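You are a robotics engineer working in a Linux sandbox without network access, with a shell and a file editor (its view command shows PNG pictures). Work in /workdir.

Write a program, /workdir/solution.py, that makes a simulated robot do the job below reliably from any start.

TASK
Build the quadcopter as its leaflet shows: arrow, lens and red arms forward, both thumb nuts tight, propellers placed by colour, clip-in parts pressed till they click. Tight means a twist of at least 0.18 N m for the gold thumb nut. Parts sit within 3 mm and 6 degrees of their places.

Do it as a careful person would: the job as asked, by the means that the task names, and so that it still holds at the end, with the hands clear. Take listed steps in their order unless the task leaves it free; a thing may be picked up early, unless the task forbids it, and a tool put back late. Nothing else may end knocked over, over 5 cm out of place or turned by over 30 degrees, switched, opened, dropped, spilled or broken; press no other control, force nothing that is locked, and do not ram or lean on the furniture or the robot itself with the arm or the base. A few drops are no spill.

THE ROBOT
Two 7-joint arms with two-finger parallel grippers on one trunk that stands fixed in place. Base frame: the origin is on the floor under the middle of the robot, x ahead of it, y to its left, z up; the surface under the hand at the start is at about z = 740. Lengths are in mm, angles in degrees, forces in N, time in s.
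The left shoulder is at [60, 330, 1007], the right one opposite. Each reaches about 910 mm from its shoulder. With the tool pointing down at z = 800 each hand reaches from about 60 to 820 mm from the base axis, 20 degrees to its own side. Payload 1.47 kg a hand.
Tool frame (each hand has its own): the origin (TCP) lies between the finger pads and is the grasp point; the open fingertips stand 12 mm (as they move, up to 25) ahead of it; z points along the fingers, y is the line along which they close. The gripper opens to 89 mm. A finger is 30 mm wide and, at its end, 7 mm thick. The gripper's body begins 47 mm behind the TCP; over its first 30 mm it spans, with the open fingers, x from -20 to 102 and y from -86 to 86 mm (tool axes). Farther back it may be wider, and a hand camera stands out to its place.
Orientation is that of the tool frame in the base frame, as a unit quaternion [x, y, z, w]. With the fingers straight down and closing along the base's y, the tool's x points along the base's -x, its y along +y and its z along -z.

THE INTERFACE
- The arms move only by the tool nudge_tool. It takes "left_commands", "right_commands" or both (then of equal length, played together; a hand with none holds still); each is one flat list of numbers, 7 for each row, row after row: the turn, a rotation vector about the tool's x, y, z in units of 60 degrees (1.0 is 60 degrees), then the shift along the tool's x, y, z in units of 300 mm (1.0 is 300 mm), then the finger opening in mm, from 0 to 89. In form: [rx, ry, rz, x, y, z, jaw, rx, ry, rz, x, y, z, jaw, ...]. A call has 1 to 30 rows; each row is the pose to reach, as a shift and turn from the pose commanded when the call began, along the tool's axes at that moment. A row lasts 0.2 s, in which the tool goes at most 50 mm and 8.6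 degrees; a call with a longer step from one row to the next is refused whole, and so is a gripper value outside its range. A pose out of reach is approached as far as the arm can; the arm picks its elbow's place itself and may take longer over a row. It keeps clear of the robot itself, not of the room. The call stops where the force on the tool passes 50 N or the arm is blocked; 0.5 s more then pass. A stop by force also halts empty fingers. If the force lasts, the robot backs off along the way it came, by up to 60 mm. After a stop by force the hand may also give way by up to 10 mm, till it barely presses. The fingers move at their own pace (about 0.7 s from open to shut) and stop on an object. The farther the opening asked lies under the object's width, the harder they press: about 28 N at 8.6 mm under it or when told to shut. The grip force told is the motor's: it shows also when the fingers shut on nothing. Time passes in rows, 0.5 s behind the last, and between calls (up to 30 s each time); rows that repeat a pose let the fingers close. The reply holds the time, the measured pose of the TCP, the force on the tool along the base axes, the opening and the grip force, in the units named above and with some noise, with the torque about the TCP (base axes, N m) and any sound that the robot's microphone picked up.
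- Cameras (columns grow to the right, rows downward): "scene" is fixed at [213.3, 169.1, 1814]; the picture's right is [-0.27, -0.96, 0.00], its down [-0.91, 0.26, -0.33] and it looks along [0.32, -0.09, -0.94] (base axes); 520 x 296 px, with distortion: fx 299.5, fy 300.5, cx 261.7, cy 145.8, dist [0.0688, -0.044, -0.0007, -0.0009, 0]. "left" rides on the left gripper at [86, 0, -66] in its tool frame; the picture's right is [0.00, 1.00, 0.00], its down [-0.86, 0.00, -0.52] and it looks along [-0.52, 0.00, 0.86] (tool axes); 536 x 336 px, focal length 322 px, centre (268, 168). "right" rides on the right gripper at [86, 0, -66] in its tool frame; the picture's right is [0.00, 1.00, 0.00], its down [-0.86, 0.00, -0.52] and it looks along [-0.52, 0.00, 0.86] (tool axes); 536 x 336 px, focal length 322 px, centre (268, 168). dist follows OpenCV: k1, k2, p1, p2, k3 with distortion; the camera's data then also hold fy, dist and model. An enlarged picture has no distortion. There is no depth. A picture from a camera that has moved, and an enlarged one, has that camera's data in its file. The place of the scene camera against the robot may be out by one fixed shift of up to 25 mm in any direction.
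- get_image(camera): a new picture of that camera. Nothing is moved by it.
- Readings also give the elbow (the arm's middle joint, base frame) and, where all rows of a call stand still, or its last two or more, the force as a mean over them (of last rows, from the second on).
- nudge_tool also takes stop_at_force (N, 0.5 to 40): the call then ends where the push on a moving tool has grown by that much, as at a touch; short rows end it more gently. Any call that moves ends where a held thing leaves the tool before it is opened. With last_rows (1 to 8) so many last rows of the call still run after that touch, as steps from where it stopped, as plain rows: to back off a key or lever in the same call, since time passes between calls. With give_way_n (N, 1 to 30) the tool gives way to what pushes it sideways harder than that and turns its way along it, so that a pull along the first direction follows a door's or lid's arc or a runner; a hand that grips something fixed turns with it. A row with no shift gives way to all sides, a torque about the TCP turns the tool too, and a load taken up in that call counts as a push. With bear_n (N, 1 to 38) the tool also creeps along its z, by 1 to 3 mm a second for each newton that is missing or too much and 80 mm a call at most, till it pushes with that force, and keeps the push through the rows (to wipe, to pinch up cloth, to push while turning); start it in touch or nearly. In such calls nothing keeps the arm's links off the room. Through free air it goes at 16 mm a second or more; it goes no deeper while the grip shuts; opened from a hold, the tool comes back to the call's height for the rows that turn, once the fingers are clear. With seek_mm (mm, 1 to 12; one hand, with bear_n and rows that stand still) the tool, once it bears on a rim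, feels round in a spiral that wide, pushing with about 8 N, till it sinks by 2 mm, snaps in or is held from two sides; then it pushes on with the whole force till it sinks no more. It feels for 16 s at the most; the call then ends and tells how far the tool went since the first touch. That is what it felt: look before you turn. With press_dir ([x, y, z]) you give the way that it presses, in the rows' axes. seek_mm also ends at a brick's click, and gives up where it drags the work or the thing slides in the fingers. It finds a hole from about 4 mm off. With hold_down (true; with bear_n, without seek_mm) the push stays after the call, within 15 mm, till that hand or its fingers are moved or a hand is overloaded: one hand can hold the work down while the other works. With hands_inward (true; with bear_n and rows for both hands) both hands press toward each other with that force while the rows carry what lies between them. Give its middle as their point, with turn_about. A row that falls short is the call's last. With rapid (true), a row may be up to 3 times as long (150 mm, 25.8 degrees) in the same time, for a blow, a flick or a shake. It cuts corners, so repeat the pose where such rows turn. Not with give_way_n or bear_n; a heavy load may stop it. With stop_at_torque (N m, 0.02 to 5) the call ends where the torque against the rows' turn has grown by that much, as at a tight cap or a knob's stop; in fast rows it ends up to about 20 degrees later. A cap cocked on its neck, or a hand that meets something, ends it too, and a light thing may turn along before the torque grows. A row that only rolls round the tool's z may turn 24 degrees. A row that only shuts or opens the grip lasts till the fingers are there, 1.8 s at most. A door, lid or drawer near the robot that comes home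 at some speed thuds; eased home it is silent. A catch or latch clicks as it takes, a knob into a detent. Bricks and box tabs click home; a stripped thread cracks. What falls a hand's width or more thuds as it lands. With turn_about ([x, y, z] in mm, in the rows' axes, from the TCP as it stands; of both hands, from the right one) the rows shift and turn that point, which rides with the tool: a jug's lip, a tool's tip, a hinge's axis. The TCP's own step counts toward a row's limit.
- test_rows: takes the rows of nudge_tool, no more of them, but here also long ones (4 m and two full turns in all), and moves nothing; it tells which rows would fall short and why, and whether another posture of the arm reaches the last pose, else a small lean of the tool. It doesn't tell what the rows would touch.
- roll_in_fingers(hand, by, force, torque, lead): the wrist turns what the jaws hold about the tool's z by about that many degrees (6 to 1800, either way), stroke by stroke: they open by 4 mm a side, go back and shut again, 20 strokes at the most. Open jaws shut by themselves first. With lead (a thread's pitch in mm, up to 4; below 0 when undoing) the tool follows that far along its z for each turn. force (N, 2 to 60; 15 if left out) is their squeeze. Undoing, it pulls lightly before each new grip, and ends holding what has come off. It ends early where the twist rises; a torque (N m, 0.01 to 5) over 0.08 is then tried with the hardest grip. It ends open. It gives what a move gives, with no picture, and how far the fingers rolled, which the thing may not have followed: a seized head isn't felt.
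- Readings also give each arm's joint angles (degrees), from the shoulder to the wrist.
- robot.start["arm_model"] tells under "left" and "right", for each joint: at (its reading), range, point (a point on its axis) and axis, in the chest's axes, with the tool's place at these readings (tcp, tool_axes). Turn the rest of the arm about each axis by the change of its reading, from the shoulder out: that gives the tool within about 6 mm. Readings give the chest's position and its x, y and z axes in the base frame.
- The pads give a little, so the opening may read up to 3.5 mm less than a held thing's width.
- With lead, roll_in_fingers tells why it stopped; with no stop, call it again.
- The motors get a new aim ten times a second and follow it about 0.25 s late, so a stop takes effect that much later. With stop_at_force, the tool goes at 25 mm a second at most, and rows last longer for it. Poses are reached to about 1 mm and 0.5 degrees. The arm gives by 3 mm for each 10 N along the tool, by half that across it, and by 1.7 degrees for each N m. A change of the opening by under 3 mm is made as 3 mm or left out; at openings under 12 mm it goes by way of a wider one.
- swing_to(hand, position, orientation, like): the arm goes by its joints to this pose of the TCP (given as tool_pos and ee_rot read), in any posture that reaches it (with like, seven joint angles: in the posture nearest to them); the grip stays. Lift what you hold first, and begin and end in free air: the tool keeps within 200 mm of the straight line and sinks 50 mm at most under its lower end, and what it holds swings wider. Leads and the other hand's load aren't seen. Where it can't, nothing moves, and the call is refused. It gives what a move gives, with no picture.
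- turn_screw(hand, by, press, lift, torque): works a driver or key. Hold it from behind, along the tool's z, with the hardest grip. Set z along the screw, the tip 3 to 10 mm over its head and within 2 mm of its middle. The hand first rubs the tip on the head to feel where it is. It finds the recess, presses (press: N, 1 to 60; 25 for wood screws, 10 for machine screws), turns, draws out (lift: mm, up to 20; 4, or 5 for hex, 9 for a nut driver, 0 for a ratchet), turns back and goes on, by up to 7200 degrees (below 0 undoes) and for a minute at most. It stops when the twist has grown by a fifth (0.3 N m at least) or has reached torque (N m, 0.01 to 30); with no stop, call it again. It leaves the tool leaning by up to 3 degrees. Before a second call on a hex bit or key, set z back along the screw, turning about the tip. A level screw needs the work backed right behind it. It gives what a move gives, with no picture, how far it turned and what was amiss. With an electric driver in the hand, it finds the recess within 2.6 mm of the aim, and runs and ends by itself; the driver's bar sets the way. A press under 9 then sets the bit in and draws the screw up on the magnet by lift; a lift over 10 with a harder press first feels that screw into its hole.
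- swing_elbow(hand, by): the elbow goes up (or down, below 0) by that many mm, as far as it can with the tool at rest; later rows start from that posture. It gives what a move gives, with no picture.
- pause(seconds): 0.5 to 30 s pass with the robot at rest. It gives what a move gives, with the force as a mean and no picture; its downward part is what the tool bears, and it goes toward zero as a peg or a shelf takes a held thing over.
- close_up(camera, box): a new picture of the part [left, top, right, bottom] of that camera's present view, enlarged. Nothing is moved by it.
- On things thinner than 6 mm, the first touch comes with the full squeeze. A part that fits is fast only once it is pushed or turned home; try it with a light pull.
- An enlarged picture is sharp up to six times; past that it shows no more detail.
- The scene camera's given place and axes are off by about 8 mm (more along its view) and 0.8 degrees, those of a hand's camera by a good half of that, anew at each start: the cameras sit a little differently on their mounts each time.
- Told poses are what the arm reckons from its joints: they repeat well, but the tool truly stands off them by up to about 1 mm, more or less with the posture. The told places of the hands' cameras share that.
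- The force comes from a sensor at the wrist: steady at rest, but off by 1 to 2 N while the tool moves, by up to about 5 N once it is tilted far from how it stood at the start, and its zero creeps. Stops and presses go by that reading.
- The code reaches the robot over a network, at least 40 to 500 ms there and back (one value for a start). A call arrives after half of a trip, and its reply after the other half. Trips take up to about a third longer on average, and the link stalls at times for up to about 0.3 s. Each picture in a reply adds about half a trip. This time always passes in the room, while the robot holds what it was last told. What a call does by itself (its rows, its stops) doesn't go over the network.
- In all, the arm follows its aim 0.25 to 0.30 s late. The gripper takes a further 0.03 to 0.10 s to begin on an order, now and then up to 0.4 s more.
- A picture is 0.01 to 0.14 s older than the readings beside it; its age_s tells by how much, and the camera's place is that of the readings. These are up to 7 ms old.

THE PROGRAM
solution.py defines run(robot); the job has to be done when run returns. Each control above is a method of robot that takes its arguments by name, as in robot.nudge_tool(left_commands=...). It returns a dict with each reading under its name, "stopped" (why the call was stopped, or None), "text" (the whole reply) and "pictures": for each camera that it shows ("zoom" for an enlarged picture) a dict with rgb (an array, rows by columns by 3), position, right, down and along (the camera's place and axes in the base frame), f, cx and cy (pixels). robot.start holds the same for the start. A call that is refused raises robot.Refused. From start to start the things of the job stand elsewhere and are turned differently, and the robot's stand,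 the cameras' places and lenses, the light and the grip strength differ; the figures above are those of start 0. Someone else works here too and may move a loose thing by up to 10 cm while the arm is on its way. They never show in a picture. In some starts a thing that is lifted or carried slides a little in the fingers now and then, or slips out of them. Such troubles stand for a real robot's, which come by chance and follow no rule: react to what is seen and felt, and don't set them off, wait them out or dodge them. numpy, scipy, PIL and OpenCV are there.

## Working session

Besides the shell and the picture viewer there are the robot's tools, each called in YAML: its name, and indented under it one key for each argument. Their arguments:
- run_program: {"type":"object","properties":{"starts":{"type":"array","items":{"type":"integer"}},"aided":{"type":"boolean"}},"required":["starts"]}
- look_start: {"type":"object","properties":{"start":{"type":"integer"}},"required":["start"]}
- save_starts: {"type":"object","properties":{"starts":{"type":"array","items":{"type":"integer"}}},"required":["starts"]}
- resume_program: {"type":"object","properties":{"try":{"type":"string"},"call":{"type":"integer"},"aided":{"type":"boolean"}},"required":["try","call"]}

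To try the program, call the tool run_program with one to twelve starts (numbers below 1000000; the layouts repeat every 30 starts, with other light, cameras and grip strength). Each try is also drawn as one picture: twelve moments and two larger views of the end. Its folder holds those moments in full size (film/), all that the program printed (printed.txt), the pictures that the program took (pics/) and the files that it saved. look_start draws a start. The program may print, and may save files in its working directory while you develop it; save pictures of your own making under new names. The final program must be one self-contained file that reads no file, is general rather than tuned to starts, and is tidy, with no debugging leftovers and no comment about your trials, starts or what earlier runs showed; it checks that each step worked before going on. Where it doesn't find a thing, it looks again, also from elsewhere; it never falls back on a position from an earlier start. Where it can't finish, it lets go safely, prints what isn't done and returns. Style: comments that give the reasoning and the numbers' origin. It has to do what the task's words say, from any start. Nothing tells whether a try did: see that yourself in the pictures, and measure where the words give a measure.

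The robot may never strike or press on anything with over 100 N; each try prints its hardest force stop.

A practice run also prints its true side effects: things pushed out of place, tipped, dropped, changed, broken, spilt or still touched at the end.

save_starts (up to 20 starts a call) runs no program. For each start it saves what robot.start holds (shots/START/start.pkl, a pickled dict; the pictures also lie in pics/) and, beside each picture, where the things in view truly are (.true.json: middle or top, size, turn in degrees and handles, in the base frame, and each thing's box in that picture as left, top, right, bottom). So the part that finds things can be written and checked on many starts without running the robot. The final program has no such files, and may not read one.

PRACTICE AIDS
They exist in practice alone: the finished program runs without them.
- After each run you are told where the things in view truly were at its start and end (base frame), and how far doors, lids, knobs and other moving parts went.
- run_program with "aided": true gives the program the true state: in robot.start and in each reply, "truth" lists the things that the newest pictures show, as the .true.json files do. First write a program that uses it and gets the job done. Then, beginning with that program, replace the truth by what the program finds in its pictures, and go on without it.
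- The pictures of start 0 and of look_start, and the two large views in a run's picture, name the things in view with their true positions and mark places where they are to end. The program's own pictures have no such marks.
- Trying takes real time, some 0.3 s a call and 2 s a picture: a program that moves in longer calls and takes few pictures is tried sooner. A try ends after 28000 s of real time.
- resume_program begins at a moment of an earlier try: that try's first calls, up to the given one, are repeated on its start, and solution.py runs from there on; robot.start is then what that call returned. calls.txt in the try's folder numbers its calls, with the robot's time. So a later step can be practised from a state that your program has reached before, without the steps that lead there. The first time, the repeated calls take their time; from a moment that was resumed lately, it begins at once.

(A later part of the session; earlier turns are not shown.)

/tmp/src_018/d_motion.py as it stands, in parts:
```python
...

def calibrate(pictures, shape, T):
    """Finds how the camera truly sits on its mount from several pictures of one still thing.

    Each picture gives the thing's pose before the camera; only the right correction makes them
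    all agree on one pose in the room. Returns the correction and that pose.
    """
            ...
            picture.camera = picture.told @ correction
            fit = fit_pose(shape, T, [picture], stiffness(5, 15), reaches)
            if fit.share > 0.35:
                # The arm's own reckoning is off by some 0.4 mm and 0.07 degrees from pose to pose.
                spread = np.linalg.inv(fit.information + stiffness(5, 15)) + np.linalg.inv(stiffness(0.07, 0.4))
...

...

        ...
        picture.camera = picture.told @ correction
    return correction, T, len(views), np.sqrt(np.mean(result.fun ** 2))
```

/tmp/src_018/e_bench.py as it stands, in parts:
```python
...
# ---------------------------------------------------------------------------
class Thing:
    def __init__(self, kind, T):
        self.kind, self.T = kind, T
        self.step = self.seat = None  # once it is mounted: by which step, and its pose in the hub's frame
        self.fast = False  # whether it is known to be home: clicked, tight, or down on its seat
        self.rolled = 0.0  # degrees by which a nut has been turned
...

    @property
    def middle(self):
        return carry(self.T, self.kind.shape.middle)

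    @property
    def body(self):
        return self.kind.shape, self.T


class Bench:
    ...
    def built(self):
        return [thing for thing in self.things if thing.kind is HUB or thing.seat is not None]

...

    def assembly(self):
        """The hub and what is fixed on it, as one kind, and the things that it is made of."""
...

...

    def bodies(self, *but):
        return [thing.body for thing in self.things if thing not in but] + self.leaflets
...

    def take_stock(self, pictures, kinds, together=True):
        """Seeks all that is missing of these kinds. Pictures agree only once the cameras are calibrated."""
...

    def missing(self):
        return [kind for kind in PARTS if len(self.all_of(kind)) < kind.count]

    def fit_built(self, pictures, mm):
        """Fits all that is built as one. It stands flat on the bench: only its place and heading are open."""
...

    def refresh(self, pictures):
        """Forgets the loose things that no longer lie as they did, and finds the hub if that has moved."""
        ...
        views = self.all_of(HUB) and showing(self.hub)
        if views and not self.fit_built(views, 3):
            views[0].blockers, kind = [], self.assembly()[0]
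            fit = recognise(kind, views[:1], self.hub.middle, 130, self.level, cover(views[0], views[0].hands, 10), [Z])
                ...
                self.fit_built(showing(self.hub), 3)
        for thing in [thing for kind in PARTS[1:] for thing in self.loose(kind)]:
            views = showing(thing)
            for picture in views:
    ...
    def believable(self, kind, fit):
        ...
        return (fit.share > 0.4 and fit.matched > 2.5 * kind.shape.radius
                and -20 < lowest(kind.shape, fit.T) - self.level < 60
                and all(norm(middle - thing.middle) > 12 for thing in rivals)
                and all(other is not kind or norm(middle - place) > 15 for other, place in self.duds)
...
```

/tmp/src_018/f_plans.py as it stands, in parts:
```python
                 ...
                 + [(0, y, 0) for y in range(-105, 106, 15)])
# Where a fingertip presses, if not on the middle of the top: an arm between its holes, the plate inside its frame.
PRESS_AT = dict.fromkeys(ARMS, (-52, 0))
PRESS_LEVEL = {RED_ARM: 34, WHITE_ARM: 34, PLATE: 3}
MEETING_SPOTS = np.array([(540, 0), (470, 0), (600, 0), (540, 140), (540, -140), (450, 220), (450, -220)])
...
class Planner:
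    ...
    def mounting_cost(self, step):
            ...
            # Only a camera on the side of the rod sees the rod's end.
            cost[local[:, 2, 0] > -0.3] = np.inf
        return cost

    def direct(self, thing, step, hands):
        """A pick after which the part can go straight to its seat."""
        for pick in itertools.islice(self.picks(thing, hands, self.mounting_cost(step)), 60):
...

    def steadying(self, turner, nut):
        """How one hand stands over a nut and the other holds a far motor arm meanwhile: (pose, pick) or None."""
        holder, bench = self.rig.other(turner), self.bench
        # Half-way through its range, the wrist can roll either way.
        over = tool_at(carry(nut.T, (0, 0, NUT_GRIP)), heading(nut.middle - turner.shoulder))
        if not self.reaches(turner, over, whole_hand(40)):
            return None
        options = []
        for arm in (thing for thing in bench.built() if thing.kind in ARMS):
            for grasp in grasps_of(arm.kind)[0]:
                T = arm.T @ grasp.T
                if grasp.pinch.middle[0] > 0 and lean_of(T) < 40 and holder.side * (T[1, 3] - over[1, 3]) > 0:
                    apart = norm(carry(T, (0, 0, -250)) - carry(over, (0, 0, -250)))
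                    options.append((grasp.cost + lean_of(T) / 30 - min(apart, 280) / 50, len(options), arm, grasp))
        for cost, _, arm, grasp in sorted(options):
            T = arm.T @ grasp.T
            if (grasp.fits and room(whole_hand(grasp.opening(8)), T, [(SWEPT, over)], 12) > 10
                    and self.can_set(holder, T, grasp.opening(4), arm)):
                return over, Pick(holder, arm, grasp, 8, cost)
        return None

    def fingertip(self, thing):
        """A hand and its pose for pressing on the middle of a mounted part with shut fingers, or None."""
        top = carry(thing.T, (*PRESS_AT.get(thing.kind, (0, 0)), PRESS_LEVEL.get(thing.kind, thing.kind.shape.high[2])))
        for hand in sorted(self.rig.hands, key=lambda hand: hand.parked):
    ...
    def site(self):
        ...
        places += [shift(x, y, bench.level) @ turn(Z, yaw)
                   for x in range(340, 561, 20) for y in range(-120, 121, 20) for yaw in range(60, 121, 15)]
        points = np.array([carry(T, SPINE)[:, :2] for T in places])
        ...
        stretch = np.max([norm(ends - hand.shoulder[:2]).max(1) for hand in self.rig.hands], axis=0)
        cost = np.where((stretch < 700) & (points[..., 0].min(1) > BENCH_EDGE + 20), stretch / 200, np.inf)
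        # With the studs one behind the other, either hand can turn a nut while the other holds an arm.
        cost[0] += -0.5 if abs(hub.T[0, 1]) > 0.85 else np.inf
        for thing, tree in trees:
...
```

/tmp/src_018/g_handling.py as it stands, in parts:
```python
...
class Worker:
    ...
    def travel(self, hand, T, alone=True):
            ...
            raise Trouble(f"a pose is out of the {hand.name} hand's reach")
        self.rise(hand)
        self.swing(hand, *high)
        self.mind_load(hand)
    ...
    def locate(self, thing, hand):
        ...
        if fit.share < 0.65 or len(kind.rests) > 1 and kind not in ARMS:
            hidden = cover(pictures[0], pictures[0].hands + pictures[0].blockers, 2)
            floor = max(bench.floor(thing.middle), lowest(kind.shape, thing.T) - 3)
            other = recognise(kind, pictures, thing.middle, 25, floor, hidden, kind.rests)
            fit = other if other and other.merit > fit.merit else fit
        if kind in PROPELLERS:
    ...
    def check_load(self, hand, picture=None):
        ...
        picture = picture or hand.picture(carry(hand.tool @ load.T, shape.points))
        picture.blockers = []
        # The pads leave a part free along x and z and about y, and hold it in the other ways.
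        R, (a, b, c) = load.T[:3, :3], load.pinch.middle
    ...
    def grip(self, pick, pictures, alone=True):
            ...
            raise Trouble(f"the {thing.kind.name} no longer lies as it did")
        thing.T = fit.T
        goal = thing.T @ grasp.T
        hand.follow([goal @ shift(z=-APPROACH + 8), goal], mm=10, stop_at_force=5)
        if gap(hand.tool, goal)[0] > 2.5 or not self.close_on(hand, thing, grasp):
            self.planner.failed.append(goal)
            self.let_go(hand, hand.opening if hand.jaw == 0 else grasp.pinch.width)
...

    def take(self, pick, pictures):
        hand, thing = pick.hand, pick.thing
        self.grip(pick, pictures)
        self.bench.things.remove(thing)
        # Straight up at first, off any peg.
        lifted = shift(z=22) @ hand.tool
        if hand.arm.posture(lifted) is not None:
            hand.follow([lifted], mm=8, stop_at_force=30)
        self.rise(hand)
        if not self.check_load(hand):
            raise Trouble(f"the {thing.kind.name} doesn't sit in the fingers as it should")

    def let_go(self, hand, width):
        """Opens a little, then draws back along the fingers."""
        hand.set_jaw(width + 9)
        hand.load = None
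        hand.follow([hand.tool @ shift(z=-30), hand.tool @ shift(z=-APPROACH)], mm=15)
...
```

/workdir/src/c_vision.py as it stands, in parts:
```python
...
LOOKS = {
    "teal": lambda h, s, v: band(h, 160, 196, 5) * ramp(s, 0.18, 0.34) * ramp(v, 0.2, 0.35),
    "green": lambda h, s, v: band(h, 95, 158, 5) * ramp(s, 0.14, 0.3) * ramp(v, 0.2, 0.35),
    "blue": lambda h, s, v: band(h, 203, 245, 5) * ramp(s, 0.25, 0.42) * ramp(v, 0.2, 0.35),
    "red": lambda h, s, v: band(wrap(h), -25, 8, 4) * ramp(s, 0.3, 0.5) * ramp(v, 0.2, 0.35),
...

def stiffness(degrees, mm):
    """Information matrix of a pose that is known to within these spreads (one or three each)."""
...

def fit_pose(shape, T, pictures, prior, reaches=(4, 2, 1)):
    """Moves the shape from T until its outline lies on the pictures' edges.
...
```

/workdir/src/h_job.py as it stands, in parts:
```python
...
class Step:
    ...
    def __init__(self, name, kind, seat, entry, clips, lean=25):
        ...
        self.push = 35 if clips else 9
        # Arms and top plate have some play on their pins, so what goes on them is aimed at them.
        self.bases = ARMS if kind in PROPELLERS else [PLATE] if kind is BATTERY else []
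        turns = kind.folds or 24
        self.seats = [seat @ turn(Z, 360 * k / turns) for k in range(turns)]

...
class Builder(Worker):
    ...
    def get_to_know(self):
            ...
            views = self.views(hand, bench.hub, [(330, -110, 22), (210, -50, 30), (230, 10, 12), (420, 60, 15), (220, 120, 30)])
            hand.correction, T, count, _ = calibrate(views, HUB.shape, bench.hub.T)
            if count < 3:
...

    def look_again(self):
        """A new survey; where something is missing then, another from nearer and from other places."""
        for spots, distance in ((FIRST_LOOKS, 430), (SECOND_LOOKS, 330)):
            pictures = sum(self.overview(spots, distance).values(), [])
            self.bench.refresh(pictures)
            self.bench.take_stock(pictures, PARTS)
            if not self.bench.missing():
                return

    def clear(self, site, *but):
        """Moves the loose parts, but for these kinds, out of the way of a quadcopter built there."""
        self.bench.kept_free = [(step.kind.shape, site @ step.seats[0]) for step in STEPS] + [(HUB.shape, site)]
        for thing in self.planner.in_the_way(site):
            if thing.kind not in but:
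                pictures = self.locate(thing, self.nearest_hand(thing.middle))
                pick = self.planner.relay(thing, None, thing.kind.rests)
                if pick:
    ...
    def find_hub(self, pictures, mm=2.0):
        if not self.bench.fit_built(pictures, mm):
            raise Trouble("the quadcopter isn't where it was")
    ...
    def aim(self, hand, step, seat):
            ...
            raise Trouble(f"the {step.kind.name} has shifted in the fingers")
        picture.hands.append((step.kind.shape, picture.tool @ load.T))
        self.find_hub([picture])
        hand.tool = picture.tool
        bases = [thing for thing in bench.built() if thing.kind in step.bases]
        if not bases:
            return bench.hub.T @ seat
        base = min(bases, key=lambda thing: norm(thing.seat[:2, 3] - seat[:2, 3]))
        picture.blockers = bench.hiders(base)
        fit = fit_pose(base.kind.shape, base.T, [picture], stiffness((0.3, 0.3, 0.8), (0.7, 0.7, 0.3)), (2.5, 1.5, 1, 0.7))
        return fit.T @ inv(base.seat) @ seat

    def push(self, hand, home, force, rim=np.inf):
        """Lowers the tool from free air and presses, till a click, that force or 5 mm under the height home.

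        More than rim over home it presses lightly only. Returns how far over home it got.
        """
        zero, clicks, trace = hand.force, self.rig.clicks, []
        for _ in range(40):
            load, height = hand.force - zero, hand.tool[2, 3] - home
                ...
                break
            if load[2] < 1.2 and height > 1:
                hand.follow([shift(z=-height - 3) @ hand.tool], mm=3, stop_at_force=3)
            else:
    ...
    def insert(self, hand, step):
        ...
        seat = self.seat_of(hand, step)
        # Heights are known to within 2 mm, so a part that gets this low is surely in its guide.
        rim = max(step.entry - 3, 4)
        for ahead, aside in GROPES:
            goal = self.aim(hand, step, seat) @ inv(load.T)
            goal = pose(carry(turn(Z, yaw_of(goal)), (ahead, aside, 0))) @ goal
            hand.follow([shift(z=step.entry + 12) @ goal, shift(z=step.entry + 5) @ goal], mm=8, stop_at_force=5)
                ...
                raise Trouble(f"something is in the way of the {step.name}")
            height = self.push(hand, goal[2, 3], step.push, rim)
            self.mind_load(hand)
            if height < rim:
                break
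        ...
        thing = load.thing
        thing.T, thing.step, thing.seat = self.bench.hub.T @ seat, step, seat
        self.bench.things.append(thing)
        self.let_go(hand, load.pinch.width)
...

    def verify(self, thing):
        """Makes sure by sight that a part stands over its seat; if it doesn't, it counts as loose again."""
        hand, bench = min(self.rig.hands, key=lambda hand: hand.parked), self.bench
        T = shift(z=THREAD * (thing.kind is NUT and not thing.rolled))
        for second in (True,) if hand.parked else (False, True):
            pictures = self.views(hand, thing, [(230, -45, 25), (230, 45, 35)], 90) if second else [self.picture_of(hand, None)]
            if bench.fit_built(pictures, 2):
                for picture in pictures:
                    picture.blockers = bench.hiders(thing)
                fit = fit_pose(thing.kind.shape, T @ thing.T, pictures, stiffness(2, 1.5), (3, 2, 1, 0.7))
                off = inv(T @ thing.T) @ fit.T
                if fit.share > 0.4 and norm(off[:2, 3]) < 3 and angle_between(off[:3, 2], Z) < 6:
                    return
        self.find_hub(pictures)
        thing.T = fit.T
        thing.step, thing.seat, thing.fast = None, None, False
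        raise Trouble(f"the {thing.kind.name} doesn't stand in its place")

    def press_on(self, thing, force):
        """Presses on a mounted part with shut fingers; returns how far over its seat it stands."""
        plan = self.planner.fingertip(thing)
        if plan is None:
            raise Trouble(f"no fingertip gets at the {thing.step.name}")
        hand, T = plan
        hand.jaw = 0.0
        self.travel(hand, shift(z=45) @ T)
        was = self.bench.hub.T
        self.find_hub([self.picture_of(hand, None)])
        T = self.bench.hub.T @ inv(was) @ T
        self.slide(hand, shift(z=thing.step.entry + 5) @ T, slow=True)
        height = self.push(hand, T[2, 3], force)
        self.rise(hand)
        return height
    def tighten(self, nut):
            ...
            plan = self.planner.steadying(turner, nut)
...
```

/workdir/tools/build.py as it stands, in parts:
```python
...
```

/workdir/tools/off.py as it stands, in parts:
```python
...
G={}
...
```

View /workdir/view/m.png

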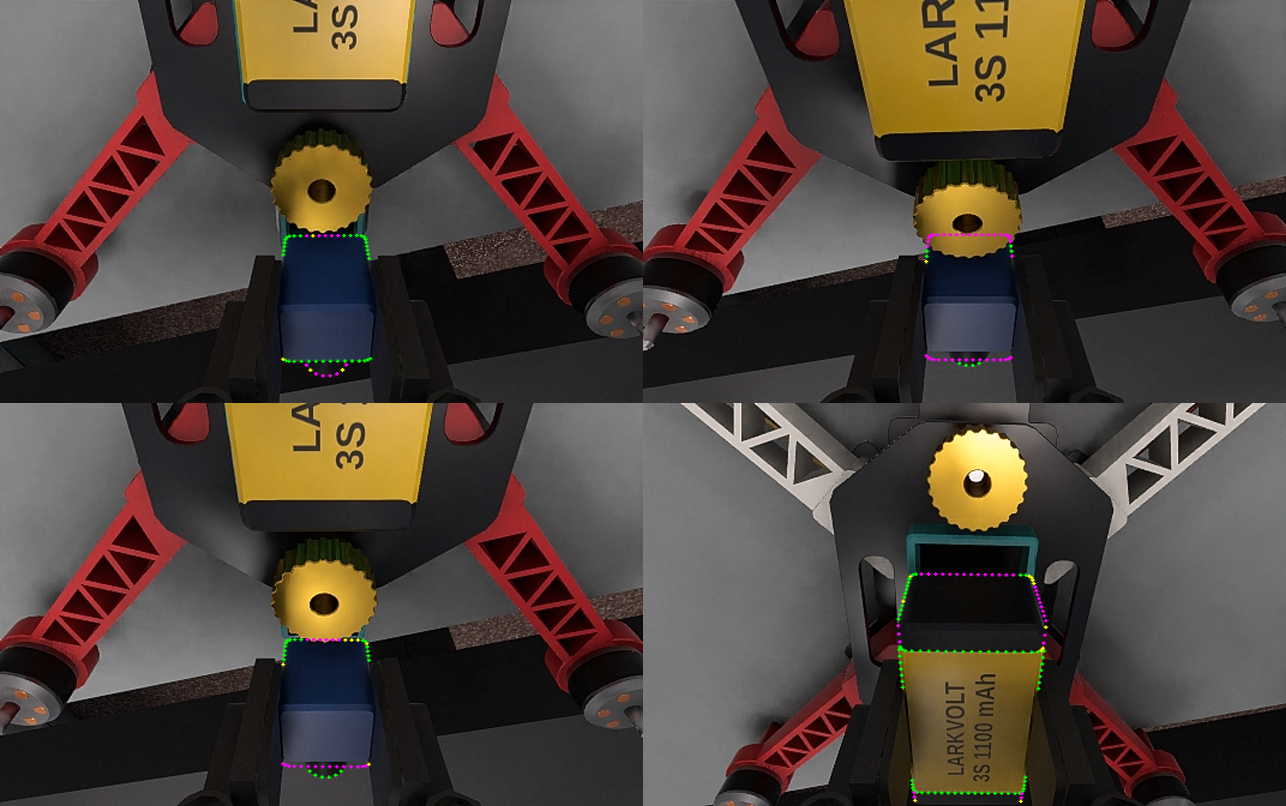

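```bash
cd /workdir; cat > /tmp/ed.py <<'E'
def sub(p,old,new,count=1):
    p='/workdir/src/'+p if '/' not in p else p
    s=open(p).read(); assert s.count(old)>=1,(p,old); assert count==0 or s.count(old)==count,(p,old,s.count(old))
    open(p,'w').write(s.replace(old,new))
def between(p,a,b,new):
    p='/workdir/src/'+p if '/' not in p else p
    s=open(p).read(); i=s.index(a); j=s.index(b,i) if b else len(s)
    open(p,'w').write(s[:i]+new+s[j:])
E
cp /tmp/ed.py tools/ed.py; python3 - <<'E'
import sys; sys.path.insert(0,'/workdir/tools')
from ed import *
# vision
between('c_vision.py','def stiffness(','def fit_pose(','''def stiffness(degrees, mm, point=(0, 0, 0), axes=np.eye(3)):
    """Information matrix of a pose whose turn, and the place of one point, are known to within these spreads.

    They are one number or three each, for the rows of axes.
    """
    a, b, c = point
    lever = np.block([[axes, np.zeros((3, 3))], [axes @ [[0, c, -b], [-c, 0, a], [b, -a, 0]], axes]])
    return lever.T @ np.diag(np.r_[np.radians(degrees) * np.ones(3), mm * np.ones(3)] ** -2.0) @ lever


''')
sub('c_vision.py','''"teal": lambda h, s, v: band(h, 160, 196, 5) * ramp(s, 0.18, 0.34) * ramp(v, 0.2, 0.35),''','''"teal": lambda h, s, v: band(h, 160, 196, 5) * ramp(s, 0.18, 0.34) * ramp(s * v, 0.05, 0.12),''')
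sub('c_vision.py','''"blue": lambda h, s, v: band(h, 203, 245, 5) * ramp(s, 0.25, 0.42) * ramp(v, 0.2, 0.35),''','''"blue": lambda h, s, v: band(h, 203, 245, 5) * ramp(s, 0.25, 0.42) * ramp(s * v, 0.08, 0.16),''')
# calibration
sub('d_motion.py','def calibrate(pictures, shape, T):','def calibrate(pictures, kind, T):')
sub('d_motion.py','''            fit = fit_pose(shape, T, [picture], stiffness(5, 15), reaches)
''','''            fit = fit_pose(kind.shape, T, [picture], stiffness(5, 15), reaches)
            if fit.share < 0.6:
                # Until the correction is known, the thing may show 20 mm from where it is expected.
                found = recognise(kind, [picture], T[:3, 3], 40, TABLE, cover(picture, picture.hands, 10), [Z])
                found = found and fit_pose(kind.shape, found.T, [picture], stiffness(5, 15), (6, 3, 1.5, 1))
                fit = found if found and found.merit > fit.merit else fit
''')
sub('d_motion.py','return correction, T, len(views), np.sqrt(np.mean(result.fun ** 2))','return correction, T, len(views)')
sub('d_motion.py','Returns the correction and that pose.','Returns the correction, that pose, and how many pictures served.')
sub('h_job.py','hand.correction, T, count, _ = calibrate(views, HUB.shape, bench.hub.T)','hand.correction, T, count = calibrate(views, HUB, bench.hub.T)')
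# bench
sub('e_bench.py','''        self.step = self.seat = None  # once it is mounted: by which step, and its pose in the hub's frame
''','''        self.step = None  # by which it was mounted
        # Its pose in the hub's frame once it is mounted: as the leaflet has it, and as last measured.
        self.home = self.seat = np.eye(4) if kind is HUB else None
''')
sub('e_bench.py','''class Thing:''','''ROOT = (-52, 0, 0)  # the middle between an arm's two holes
PERCHES = (14, 26, 38, 50)  # heights at which a part may lie on the quadcopter, to within a fit's reach


class Thing:''')
sub('e_bench.py','''    @property
    def body(self):
        return self.kind.shape, self.T
''','''    @property
    def body(self):
        return self.kind.shape, self.T

    @property
    def anchor(self):
        """The point by which it is held on its seat."""
        return np.array(ROOT if self.kind in ARMS else (0, 0, 0), float)
''')
sub('e_bench.py','if thing.kind is HUB or thing.seat is not None]','if thing.seat is not None]')
between('e_bench.py','    def assembly(self):','    def bodies(self','''    def core(self):
        """The hub and what can't turn on it, as one kind, and the things that it is made of."""
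        things = [thing for thing in self.built() if thing.kind not in ARMS + PROPELLERS + [NUT]]
        if things != self.assembled[1]:
            solids = [(colour, carry(thing.seat, points)) for thing in things for colour, points in thing.kind.shape.solids]
            self.assembled = Kind("quadcopter", solids, "teal", 1, [Z], 1), things
        return self.assembled

    def move_hub(self, T):
        for thing in self.built():
            thing.T = T @ thing.seat

    def perched(self, thing):
        """Whether a loose part lies on the quadcopter or against it."""
        return thing.seat is None and room(*thing.body, [other.body for other in self.built()]) < 3

''')
between('e_bench.py','    def take_stock(self','    def missing(self)','''    def masked(self, picture, kind, perched, *but):
        """The pixels that known things account for. A part perched on the quadcopter hides some of that."""
        built = self.built() if perched else []
        known = self.bodies() if kind in BOARDS else self.hiders(*but, *built) + self.leaflets
        alike = cover(picture, [thing.body for thing in built], 2, [kind.key])
        return cover(picture, picture.hands, 10) | cover(picture, known, 2) | alike

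    def seek(self, kind, pictures, spot, radius, floor, hidden, perched):
        """The best fit of a kind round a spot, at that floor or perched on the quadcopter; or None."""
        pixel = pictures[0].project(spot)[0]
        places = [(spot, floor)] + [(pictures[0].on_level(pixel, self.level + up + 15), self.level + up) for up in PERCHES * perched]
        fits = [recognise(kind, pictures, place, radius, height, hidden, kind.rests) for place, height in places]
        return max(filter(None, fits), key=lambda fit: fit.merit, default=None)

    def take_stock(self, pictures, kinds, together=True, perched=False):
        """Seeks all that is missing of these kinds. Pictures agree only once the cameras are calibrated."""
        for kind in kinds:
            tried, fits = [], []
            while len(self.all_of(kind)) < kind.count:
                for picture in pictures:
                    picture.blockers = self.hiders()
                for picture in pictures:
                    hidden = self.masked(picture, kind, perched)
                    for spot in spots_of(kind, picture, hidden, self.level + 4):
                        done = any(norm(spot - old) < (3 if seen is picture else 12 * good) for old, seen, good in tried)
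                        on_bench = BENCH_EDGE < spot[0] < 1000 and abs(spot[1]) < 680
                        if done or not on_bench or perched and norm(spot - self.hub.middle) > 200:
                            continue
                        views = [picture] + [other for other in pictures
                                             if together and other is not picture and other.shows(other.project(spot)[0], 5)]
                        fit = self.seek(kind, views, spot, max(20, 0.8 * kind.shape.radius), self.floor(spot), hidden, perched)
                        tried.append((spot, picture, bool(fit and fit.share > 0.7)))
                        # The two boards differ by no more than 10 mm in width.
                        if fit and kind in BOARDS and any(fit_pose(other.shape, fit.T, views, stiffness(1, 5), (7, 4, 2, 1)).merit
                                                          > fit.merit for other in BOARDS if other is not kind):
                            continue
                        fits.append(fit)
                fits = [fit for fit in fits if fit and self.believable(kind, fit)]
                if not fits:
                    break
                self.add(kind, max(fits, key=lambda fit: fit.merit))

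''')
between('e_bench.py','    def fit_built(self','    def refresh(self','''    def fit_core(self, pictures, mm):
        """Finds the hub by all that is fixed on it. It stands flat on the bench: only its place and heading are open."""
        kind, things = self.core()
        for picture in pictures:
            picture.blockers = self.hiders(*things)
        T = pose((*self.hub.T[:2, 3], self.level)) @ turn(Z, heading(self.hub.T[:3, 0]))
        fit = fit_pose(kind.shape, T, pictures, stiffness((0.25, 0.25, mm), (mm, mm, 0.8)), (2 * mm, mm, 1, 0.7))
        found = fit.share > 0.35 and fit.matched > 100
        if found:
            self.move_hub(fit.T)
        return found

    def fit_mounted(self, thing, pictures):
        """Measures one built part by itself: the top plate has 0.5 mm of play, and an arm 3 degrees."""
        for picture in pictures:
            picture.blockers = self.hiders(thing)
        turns, mm = (2, 1.5) if thing.kind in ARMS else (0.6, 0.7)
        prior = stiffness((0.3, 0.3, turns), (mm, mm, 0.3), thing.anchor)
        fit = fit_pose(thing.kind.shape, thing.T, pictures, prior, (4 * mm, 2 * mm, 1, 0.7))
        if fit.share > 0.35 and thing.kind is HUB:
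            self.move_hub(fit.T)
        elif fit.share > 0.35:
            thing.T, thing.seat = fit.T, inv(self.hub.T) @ fit.T
        return fit.share > 0.35

''')
sub('e_bench.py','self.assembly()[0]','self.core()[0]')
sub('e_bench.py','self.fit_built(','self.fit_core(',0)
sub('e_bench.py','''        for thing in [thing for kind in PARTS[1:] for thing in self.loose(kind)]:
''','''        for thing in [thing for kind in PARTS for thing in self.loose(kind) if not self.perched(thing)]:
''')
sub('e_bench.py','''                and -20 < lowest(kind.shape, fit.T) - self.level < 60
                and all(norm(middle - thing.middle) > 12 for thing in rivals)''','''                and -20 < lowest(kind.shape, fit.T) - self.level < 70
                and all(norm(middle - thing.middle) > 12 for thing in rivals if thing.kind is not HUB)''')
# plans
sub('f_plans.py','for kind in PARTS[1:] for thing','for kind in PARTS for thing')
sub('f_plans.py','''# Where a fingertip presses, if not on the middle of the top: an arm between its holes, the plate inside its frame.
PRESS_AT = dict.fromkeys(ARMS, (-52, 0))
''','''# The height at which a fingertip presses, if not the top: on an arm's root, and inside the plate's frame.
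''')
sub('f_plans.py','top = carry(thing.T, (*PRESS_AT.get(thing.kind, (0, 0)), PRESS_LEVEL.get(thing.kind, thing.kind.shape.high[2])))','top = carry(thing.T, thing.anchor + Z * PRESS_LEVEL.get(thing.kind, thing.kind.shape.high[2]))')
sub('f_plans.py','''            cost[local[:, 2, 0] > -0.3] = np.inf
''','''            cost[local[:, 2, 0] > -0.3] = np.inf
        if step.kind is CAMERA:
            # From behind, the thumb nut hides its frame.
            cost[local[:, 1, 0] < -0.5] = np.inf
''')
between('f_plans.py','    def steadying(self','    def fingertip(self','''    def steadying(self, turner, nut):
        """How one hand stands over a nut and the other holds the hub's far end meanwhile: (pose, pick) or None."""
        holder, hub = self.rig.other(turner), self.bench.hub
        # Half-way through its range, the wrist can roll either way.
        over = tool_at(carry(nut.T, (0, 0, NUT_GRIP)), heading(nut.middle - turner.shoulder))
        if not self.reaches(turner, over, whole_hand(40)):
            return None
        options = []
        for grasp in grasps_of(HUB)[0]:
            T = hub.T @ grasp.T
            if grasp.pinch.middle[1] * nut.seat[1, 3] < 0 and lean_of(T) < 55:
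                apart = norm(carry(T, (0, 0, -250)) - carry(over, (0, 0, -250)))
                options.append((grasp.cost + lean_of(T) / 30 - min(apart, 260) / 50 + abs(holder.roll(T)) / 180, len(options), grasp))
        for cost, _, grasp in sorted(options):
            T = hub.T @ grasp.T
            if (grasp.fits and room(whole_hand(grasp.opening(6)), T, [(SWEPT, over)], 12) > 10
                    and self.can_set(holder, T, grasp.opening(2), hub, spare=1.5)):
                return over, Pick(holder, hub, grasp, 6, cost)
        return None

''')
sub('f_plans.py','for yaw in range(60, 121, 15)]','for yaw in range(-30, 31, 15)]')
sub('f_plans.py','''        # With the studs one behind the other, either hand can turn a nut while the other holds an arm.
        cost[0] += -0.5 if abs(hub.T[0, 1]) > 0.85 else np.inf''','''        # With the studs side by side, each hand turns the nut on its side while the other holds the far end.
        cost[0] += -0.5 if abs(hub.T[1, 1]) > 0.85 else np.inf''')
# handling
sub('g_handling.py','''            hidden = cover(pictures[0], pictures[0].hands + pictures[0].blockers, 2)
            floor = max(bench.floor(thing.middle), lowest(kind.shape, thing.T) - 3)
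            other = recognise(kind, pictures, thing.middle, 25, floor, hidden, kind.rests)
''','''            floor, perched = max(bench.floor(thing.middle), lowest(kind.shape, thing.T) - 3), bench.perched(thing)
            other = bench.seek(kind, pictures, thing.middle, 25, floor, bench.masked(pictures[0], kind, perched, thing), perched)
''')
between('g_handling.py','        picture.blockers = []\n','        if fit.share > 0.35:\n            load.T','''        picture.blockers = self.bench.hiders(load.thing)
        # The pads leave a part free along x and z and about y, and hold it in the other ways.
        prior = stiffness((1.2, 2.5, 1.2), (1.2, 0.5, 1.2), load.pinch.middle, load.T[:3, :3]) / (1 if load.pinch.firm else 9)
        fit = near = fit_pose(shape, picture.tool @ load.T, [picture], prior, (2.5, 1.5, 1, 0.7))
        # One picture tells depth poorly, so a part is taken to have slid far only where that fits much better.
        if fit.share < max(0.5, 0.7 * load.share):
            middle = carry(load.T, load.pinch.middle)
            for x, z, angle in itertools.product((0, -5, 5), (0, -4, 4), (0, -14, 14)):
                T = picture.tool @ shift(x, 0, z) @ turned_about(load.T, middle, turn(Y, angle))
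                other = fit_pose(shape, T, [picture], prior / 4, (4, 2.5, 1.5, 0.7))
                fit = other if other.merit > max(fit.merit, 1.5 * near.merit) else fit
''')
sub('g_handling.py','''        thing.T = fit.T
        goal = thing.T @ grasp.T
        hand.follow([goal @''','''        thing.T = fit.T
        if thing.kind is HUB:
            self.bench.move_hub(fit.T)
        goal = thing.T @ grasp.T
        hand.follow([goal @''')
between('g_handling.py','    def take(self','        self.rise(hand)\n        if not self.check_load','''    def take(self, pick, pictures):
        hand, thing = pick.hand, pick.thing
        self.grip(pick, pictures)
        perched, down = self.bench.perched(thing), hand.tool
        self.bench.things.remove(thing)
        # Straight up at first, off any peg.
        lifted = shift(z=22) @ down
        if hand.arm.posture(lifted) is not None:
            hand.follow([lifted], mm=8, stop_at_force=30)
            self.mind_load(hand)
        if perched and not self.bench.fit_core([self.picture_of(hand, None)], 3):
            hand.follow([down], mm=8, stop_at_force=5)
            self.bench.things.append(thing)
            self.let_go(hand, hand.opening)
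            raise Trouble(f"the quadcopter comes up with the {thing.kind.name}")
''')
# job
sub('h_job.py','''        # Arms and top plate have some play on their pins, so what goes on them is aimed at them.
        self.bases = ARMS if kind in PROPELLERS else [PLATE] if kind is BATTERY else []''','''        self.bases = ARMS if kind in PROPELLERS else [PLATE] if kind is BATTERY else [HUB]  # what it goes on''')
between('h_job.py','    def look_again(self','    def clear(self','''    def look_again(self):
        """A new survey. Where something is missing then, it is sought on the quadcopter, and from nearer and other places."""
        bench = self.bench
        for spots, distance in ((FIRST_LOOKS, 430), (SECOND_LOOKS, 330)):
            pictures = sum(self.overview(spots, distance).values(), [])
            bench.refresh(pictures)
            bench.take_stock(pictures, PARTS)
            if bench.missing() and spots is FIRST_LOOKS:
                wishes = [(330, 0, 0), (300, -60, 25), (300, 60, 25)]
                pictures = self.views(self.nearest_hand(bench.hub.middle), bench.hub, wishes, 130)
                bench.fit_core(pictures, 3)
                bench.take_stock(pictures, PARTS, perched=True)
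            if not bench.missing():
                return

''')
sub('h_job.py','self.bench.fit_built(','self.bench.fit_core(',0)
between('h_job.py','        picture.hands.append((step.kind.shape, picture.tool @ load.T))\n        self.find_hub','    def push(self','''        picture.hands.append((step.kind.shape, picture.tool @ load.T))
        hand.tool = picture.tool
        base = self.find_base(step, picture)
        return base.T @ inv(base.home) @ seat

    def find_base(self, step, picture):
        """Measures the part on which a step's seat is."""
        bench = self.bench
        base = min((thing for thing in bench.built() if thing.kind in step.bases), key=lambda thing: gap(thing.seat, step.seats[0])[0])
        found = bench.fit_core([picture], 2) and base.kind not in ARMS
        if not bench.fit_mounted(base, [picture]) and not found:
            raise Trouble("the quadcopter isn't where it was")
        return base

''')
sub('h_job.py','''        zero, clicks, trace = hand.force, self.rig.clicks, []
''','''        zero, clicks, guarded, trace = hand.force, self.rig.clicks, False, []
''')
sub('h_job.py','''            if load[2] < 1.2 and height > 1:
''','''            # After a touch the hand gives way till it barely presses, so a plain step has to follow.
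            guarded = not guarded and load[2] < 1.2 and height > 1
            if guarded:
''')
sub('h_job.py','''            goal = self.aim(hand, step, seat) @ inv(load.T)
''','''            place = self.aim(hand, step, seat)
            goal = place @ inv(load.T)
''')
sub('h_job.py','''        thing.T, thing.step, thing.seat = self.bench.hub.T @ seat, step, seat
''','''        thing.T, thing.step, thing.home, thing.seat = place, step, seat, inv(self.bench.hub.T) @ place
''')
between('h_job.py','    def verify(self','    def press_on(self','''    def verify(self, thing):
        """Makes sure by sight that a part stands over its seat."""
        hand, bench = min(self.rig.hands, key=lambda hand: hand.parked), self.bench
        T = shift(z=THREAD * (thing.kind is NUT and not thing.rolled))
        # A glance from where the hand is will do if the part was felt to go on; else it takes two views.
        for glance in (True, False) if (thing.fast or thing.kind is NUT) and not hand.parked else (False,):
            pictures = [self.picture_of(hand, None)] if glance else self.views(hand, thing, [(230, -45, 25), (230, 45, 35)], 90)
            if bench.fit_core(pictures, 2):
                for picture in pictures:
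                    picture.blockers = bench.hiders(thing)
                fit = fit_pose(thing.kind.shape, T @ thing.T, pictures, stiffness(2, 1.5, thing.anchor), (3, 2, 1, 0.7))
                off = inv(T @ thing.T) @ fit.T
                miss = carry(off, thing.anchor) - thing.anchor
                if fit.share > 0.4 and norm(miss[:2]) < 2.5 and miss[2] < 4.5 and angle_between(off[:3, 2], Z) < 6:
                    return
        self.find_hub(pictures)
        thing.T = fit.T
        self.unseat(thing)

    def unseat(self, thing):
        """A part that isn't on its seat counts as loose again, and will be picked up anew."""
        name, thing.step, thing.seat, thing.fast = thing.step.name, None, None, False
        raise Trouble(f"the {name} isn't on its seat")

''')
sub('h_job.py','''        was = self.bench.hub.T
        self.find_hub([self.picture_of(hand, None)])
        T = self.bench.hub.T @ inv(was) @ T
        self.slide(hand, shift(z=thing.step.entry + 5) @ T, slow=True)
        height = self.push(hand, T[2, 3], force)
''','''        base = self.find_base(thing.step, self.picture_of(hand, None))
        T = base.T @ inv(base.home) @ thing.home @ inv(was) @ T
        height = self.push(hand, T[2, 3], force, thing.step.rim)
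''')
sub('h_job.py','''        hand, T = plan
        hand.jaw = 0.0''','''        (hand, T), was = plan, thing.T
        hand.jaw = 0.0''')
sub('h_job.py','''        # Heights are known to within 2 mm, so a part that gets this low is surely in its guide.
        rim = max(step.entry - 3, 4)
''','')
sub('h_job.py','''        turns = kind.folds or 24
''','''        # Heights are known to within 2 mm, so a part that gets this low is surely in its guide.
        self.rim = max(entry - 3, 4)
        turns = kind.folds or 24
''')
sub('h_job.py','step.push, rim)','step.push, step.rim)')
sub('h_job.py','if height < rim:','if height < step.rim:')
sub('h_job.py','''        """One hand holds the quadcopter by a far arm, or it would turn along; the other runs the nut down."""
        for turner in sorted(self.rig.hands, key=lambda hand: hand.parked):''','''        """One hand holds the hub, or it would turn along; the other runs the nut down."""
        for turner in sorted(self.rig.hands, key=lambda hand: -hand.side * (nut.middle - self.bench.hub.middle)[1]):''')
sub('h_job.py','''            if not thing.fast:
                raise Trouble(f"the {step.name} doesn't go home")''','''            if not thing.fast:
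                self.unseat(thing)''')
sub('h_job.py','bench.fit_built(','bench.fit_core(',0) if 'fit_built' in open('/workdir/src/h_job.py').read() else None
sub('/workdir/tools/dbg.py',"t.step=None if t.step is None else STEPS[t.step];","t.step=None if t.step is None else STEPS[t.step]; t.seat=np.eye(4) if n=='hub plate' else t.seat; t.home=d.get('home',t.seat);")
sub('/workdir/tools/dbg.py',"for t in a[0].things if t.seat is None and t.kind in a[2]","for t in a[0].things if t.step is None and t.kind in a[2]")
E
python3 tools/build.py; python3 tools/lint.py; grep -n "fit_built\|assembly" src/* tools/dbg.py; sed -n '/def press_on/,/return height/p' src/h_job.py
```

```text
2247 lines
undefined log in push
undefined log in tighten
undefined rel in tighten
unused ['run']
    def press_on(self, thing, force):
        """Presses on a mounted part with shut fingers; returns how far over its seat it stands."""
        plan = self.planner.fingertip(thing)
        if plan is None:
            raise Trouble(f"no fingertip gets at the {thing.step.name}")
        (hand, T), was = plan, thing.T
        hand.jaw = 0.0
        self.travel(hand, shift(z=45) @ T)
        base = self.find_base(thing.step, self.picture_of(hand, None))
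        T = base.T @ inv(base.home) @ thing.home @ inv(was) @ T
        height = self.push(hand, T[2, 3], force, thing.step.rim)
        self.rise(hand)
        return height
```

```bash
cd /workdir; python3 - <<'E'
import sys; sys.path.insert(0,'/workdir/tools')
from ed import *
sub('h_job.py','''        height = self.push(hand, T[2, 3], force, thing.step.rim)
''','''        self.slide(hand, shift(z=35) @ T)
        height = self.push(hand, T[2, 3], force, thing.step.rim + 2)
''')
E
cat > tools/o1.py <<'E'
import sys; sys.path.insert(0,'/workdir/tools')
from off import *
import time
for f in sorted(glob.glob('/workdir/runs/01[78]*/s_hub*')):
    b=restore(None,f); bench,pl=b.bench,b.planner
    t0=time.time(); site=pl.site()
    print(f.split('/')[-2],'hub',show(bench.hub.T),'site',site is not None and show(site),[t.kind.name for t in pl.in_the_way(site)] if site is not None else '')
    if site is not None: bench.move_hub(site)
    for t in pl.in_the_way(bench.hub.T): bench.things.remove(t)
    for step in STEPS[:8]:
        L=bench.loose(step.kind)
        t=L[0] if L else Thing(step.kind,None)
        if not L: bench.things.append(t)
        t.step=step; t.home=t.seat=step.seats[0]; t.T=bench.hub.T@t.seat
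        if step.kind is NUT:
            for turner in sorted(b.rig.hands, key=lambda hand: -hand.side * (t.middle - bench.hub.middle)[1]):
                r=pl.steadying(turner,t); 
                if r: break
            T=r and r[1].thing.T@r[1].grasp.T
            print('   ',turner.name,r and brief(r[1]),r and 'tipz %.1f'%(lowest(fingers(38),T)-bench.level))
E
python3 tools/o1.py
```

```text
017_start60 hub [594.1  55.5 739.3] y106 t0 site [380.    0.  739.3] y-30 t0 []
    left Pick(right w38 mid[  0.  -84.   10.3] lean23 inpart23 roll-156 spare6 cost-0.9) tipz 3.3
    right Pick(left w38 mid[ 0.  86.  10.3] lean22 inpart22 roll82 spare6 cost-1.3) tipz 3.3
017_start62 hub [474.3 -97.5 739.2] y176 t0 site [360.  -80.  739.7] y0 t0 []
    left Pick(right w38 mid[  0.  -84.   10.3] lean23 inpart23 roll-102 spare6 cost-1.2) tipz 3.3
    right Pick(left w38 mid[ 0.  86.  10.3] lean22 inpart22 roll126 spare6 cost-1.1) tipz 3.3
017_start67 hub [540.1 -10.1 739. ] y88 t0 site [380.   20.  739.3] y15 t0 ['red arm']
    left Pick(right w38 mid[  0.  -84.   10.3] lean23 inpart23 roll-99 spare6 cost-1.2) tipz 3.3
    right Pick(left w38 mid[ 0.  86.  10.3] lean22 inpart22 roll130 spare6 cost-1.1) tipz 3.3
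017_start69 hub [642.6 203.3 739. ] y157 t0 site [380.   20.  739.4] y-30 t0 ['nose camera']
    left Pick(right w38 mid[  0.  -84.   10.3] lean23 inpart23 roll-160 spare6 cost-0.9) tipz 3.3
    right Pick(left w38 mid[ 0.  86.  10.3] lean22 inpart22 roll79 spare6 cost-1.4) tipz 3.3
018_start101 hub [416.4 -12.6 739.7] y-30 t0 site [360.  -20.  739.2] y0 t0 []
    left Pick(right w38 mid[  0.  -84.   10.3] lean23 inpart23 roll-112 spare6 cost-1.1) tipz 3.3
    right Pick(left w38 mid[ 0.  86.  10.3] lean22 inpart22 roll118 spare6 cost-1.1) tipz 3.3
018_start102 hub [509.  114.5 739.2] y-83 t0 site [360.   40.  739.2] y0 t0 []
    left Pick(right w38 mid[  0.  -84.   10.3] lean23 inpart23 roll-121 spare6 cost-1.1) tipz 3.3
    right Pick(left w38 mid[ 0.  86.  10.3] lean22 inpart22 roll108 spare6 cost-1.2) tipz 3.3
018_start106 hub [575.8  -4.  739.3] y-7 t0 site [360.    0.  739.3] y0 t0 []
    left Pick(right w38 mid[  0.  -84.   10.3] lean23 inpart23 roll-115 spare6 cost-1.1) tipz 3.3
    right Pick(left w38 mid[ 0.  86.  10.3] lean22 inpart22 roll115 spare6 cost-1.2) tipz 3.3
018_start115 hub [486.1 -98.  739.1] y-91 t0 site [380.    0.  739.2] y-30 t0 []
    left Pick(right w38 mid[  0.  -84.   10.3] lean23 inpart23 roll-156 spare6 cost-0.9) tipz 3.3
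    right Pick(left w38 mid[ 0.  86.  10.3] lean22 inpart22 roll82 spare6 cost-1.3) tipz 3.3
018_start90 hub [593.1  53.8 739.5] y106 t0 site [380.    0.  739.4] y-30 t0 []
    left Pick(right w38 mid[  0.  -84.   10.3] lean23 inpart23 roll-157 spare6 cost-0.9) tipz 3.3
    right Pick(left w38 mid[ 0.  86.  10.3] lean22 inpart22 roll82 spare6 cost-1.3) tipz 3.3
018_start92 hub [476.2 -97.2 739.3] y176 t0 site [360.  -80.  739.6] y0 t0 []
    left Pick(right w38 mid[  0.  -84.   10.3] lean23 inpart23 roll-102 spare6 cost-1.2) tipz 3.3
    right Pick(left w38 mid[ 0.  86.  10.3] lean22 inpart22 roll126 spare6 cost-1.1) tipz 3.3
018_start93 hub [620.4  64.2 739.1] y-20 t0 site [380.   40.  739.1] y15 t0 []
    left Pick(right w38 mid[  0.  -84.   10.3] lean23 inpart23 roll-102 spare6 cost-1.2) tipz 3.3
    right Pick(left w38 mid[ 0.  86.  10.3] lean22 inpart22 roll126 spare6 cost-1.1) tipz 3.3
018_start97 hub [540.2 -10.9 739.3] y88 t0 site [380.   20.  739.5] y15 t0 ['red arm']
    left Pick(right w38 mid[  0.  -84.   10.3] lean23 inpart23 roll-100 spare6 cost-1.2) tipz 3.3
    right Pick(left w38 mid[ 0.  86.  10.3] lean22 inpart22 roll130 spare6 cost-1.1) tipz 3.3
```

```bash
cd /workdir; python3 - <<'E'
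import sys; sys.path.insert(0,'/workdir/tools')
from ed import *
sub('f_plans.py','for yaw in range(-30, 31, 15)]','for yaw in (0, -15, 15)]')
sub('f_plans.py','abs(hub.T[1, 1]) > 0.85','abs(hub.T[1, 1]) > 0.93')
sub('f_plans.py','''        cost = np.where((stretch < 700) & (points[..., 0].min(1) > BENCH_EDGE + 20), stretch / 200, np.inf)
''','''        # A part that is dropped near the bench's edge might go over it.
        margin = points[..., 0].min(1) - BENCH_EDGE
        cost = np.where((stretch < 700) & (margin > 20), stretch / 200 + 0.7 * ramp(margin, 85, 35), np.inf)
''')
sub('/workdir/tools/dbg.py',"""    if 'pictures' in r and r['pictures']: self.lastpic=list(r['pictures'].values())[0]
""","""    if 'pictures' in r and r['pictures']: self.lastpic=list(r['pictures'].values())[0]; TRUTH[:]=r.get('truth') or []
""")
sub('/workdir/tools/dbg.py',"_call=Rig.call\n","""TRUTH=[]
TN={'hub plate':'hub','top plate':'top plate','red arm':'red motor','white arm':'white motor','orange propeller':'orange','green propeller':'green','battery':'battery','thumb nut':'nut','nose camera':'camera','GPS mast':'mast','flight controller':'controller','quad':'hub'}
def vs_truth(name,T):
    if name not in TN or not TRUTH: return ''
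    m=carry(T,KN['hub plate' if name=='quad' else name].shape.middle); c=[t for t in TRUTH if TN[name] in t['name']]
    if not c: return 'T?'
    t=min(c,key=lambda t:norm(m-t['centre'])); d=m-t['centre']
    return 'ERR[%d %d %d|%d|%d]'%(*np.round(d),round((heading(T[:3,0])-t['yaw']+45)%90-45),round(angle_between(T[:3,2],Z)-t['tilt']))
_call=Rig.call
""")
sub('/workdir/tools/dbg.py',"'%.2f/%.0f'%(f.share,f.matched),rel(T,f.T))\n","'%.2f/%.0f'%(f.share,f.matched),rel(T,f.T),vs_truth(SN.get(id(shape),'quad'),f.T))\n")
sub('/workdir/tools/dbg.py',"open('p%03d.pkl'%p.n,'wb'))","open('p%03d.pkl'%p.n,'wb'))\n    if TRUTH: pickle.dump(TRUTH,open('t%03d.pkl'%p.n,'wb'))")
E
python3 tools/o1.py | grep site | cut -c1-120; python3 tools/build.py tools/dbg.py; python3 tools/lint.py
```

```text
017_start60 hub [594.1  55.5 739.3] y106 t0 site [400.  100.  739.3] y0 t0 []
017_start62 hub [474.3 -97.5 739.2] y176 t0 site [400.  -80.  739.7] y0 t0 []
017_start67 hub [540.1 -10.1 739. ] y88 t0 site [420.   20.  739.3] y15 t0 ['red arm']
017_start69 hub [642.6 203.3 739. ] y157 t0 site [400.   80.  739.4] y0 t0 ['nose camera']
018_start101 hub [416.4 -12.6 739.7] y-30 t0 site [400.  -20.  739.2] y0 t0 []
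018_start102 hub [509.  114.5 739.2] y-83 t0 site [420.   20.  739.2] y0 t0 []
018_start106 hub [575.8  -4.  739.3] y-7 t0 site [420.  -20.  739.3] y0 t0 []
018_start115 hub [486.1 -98.  739.1] y-91 t0 site [420.    0.  739.2] y0 t0 []
018_start90 hub [593.1  53.8 739.5] y106 t0 site [400.  100.  739.4] y0 t0 []
018_start92 hub [476.2 -97.2 739.3] y176 t0 site [400.  -80.  739.6] y0 t0 []
018_start93 hub [620.4  64.2 739.1] y-20 t0 site [440.   40.  739.1] y-15 t0 []
018_start97 hub [540.2 -10.9 739.3] y88 t0 site [420.   20.  739.5] y15 t0 ['red arm']
2376 lines
undefined __builtins__ in print
unused ['PICS', 'os', 'restore', 'run']
```

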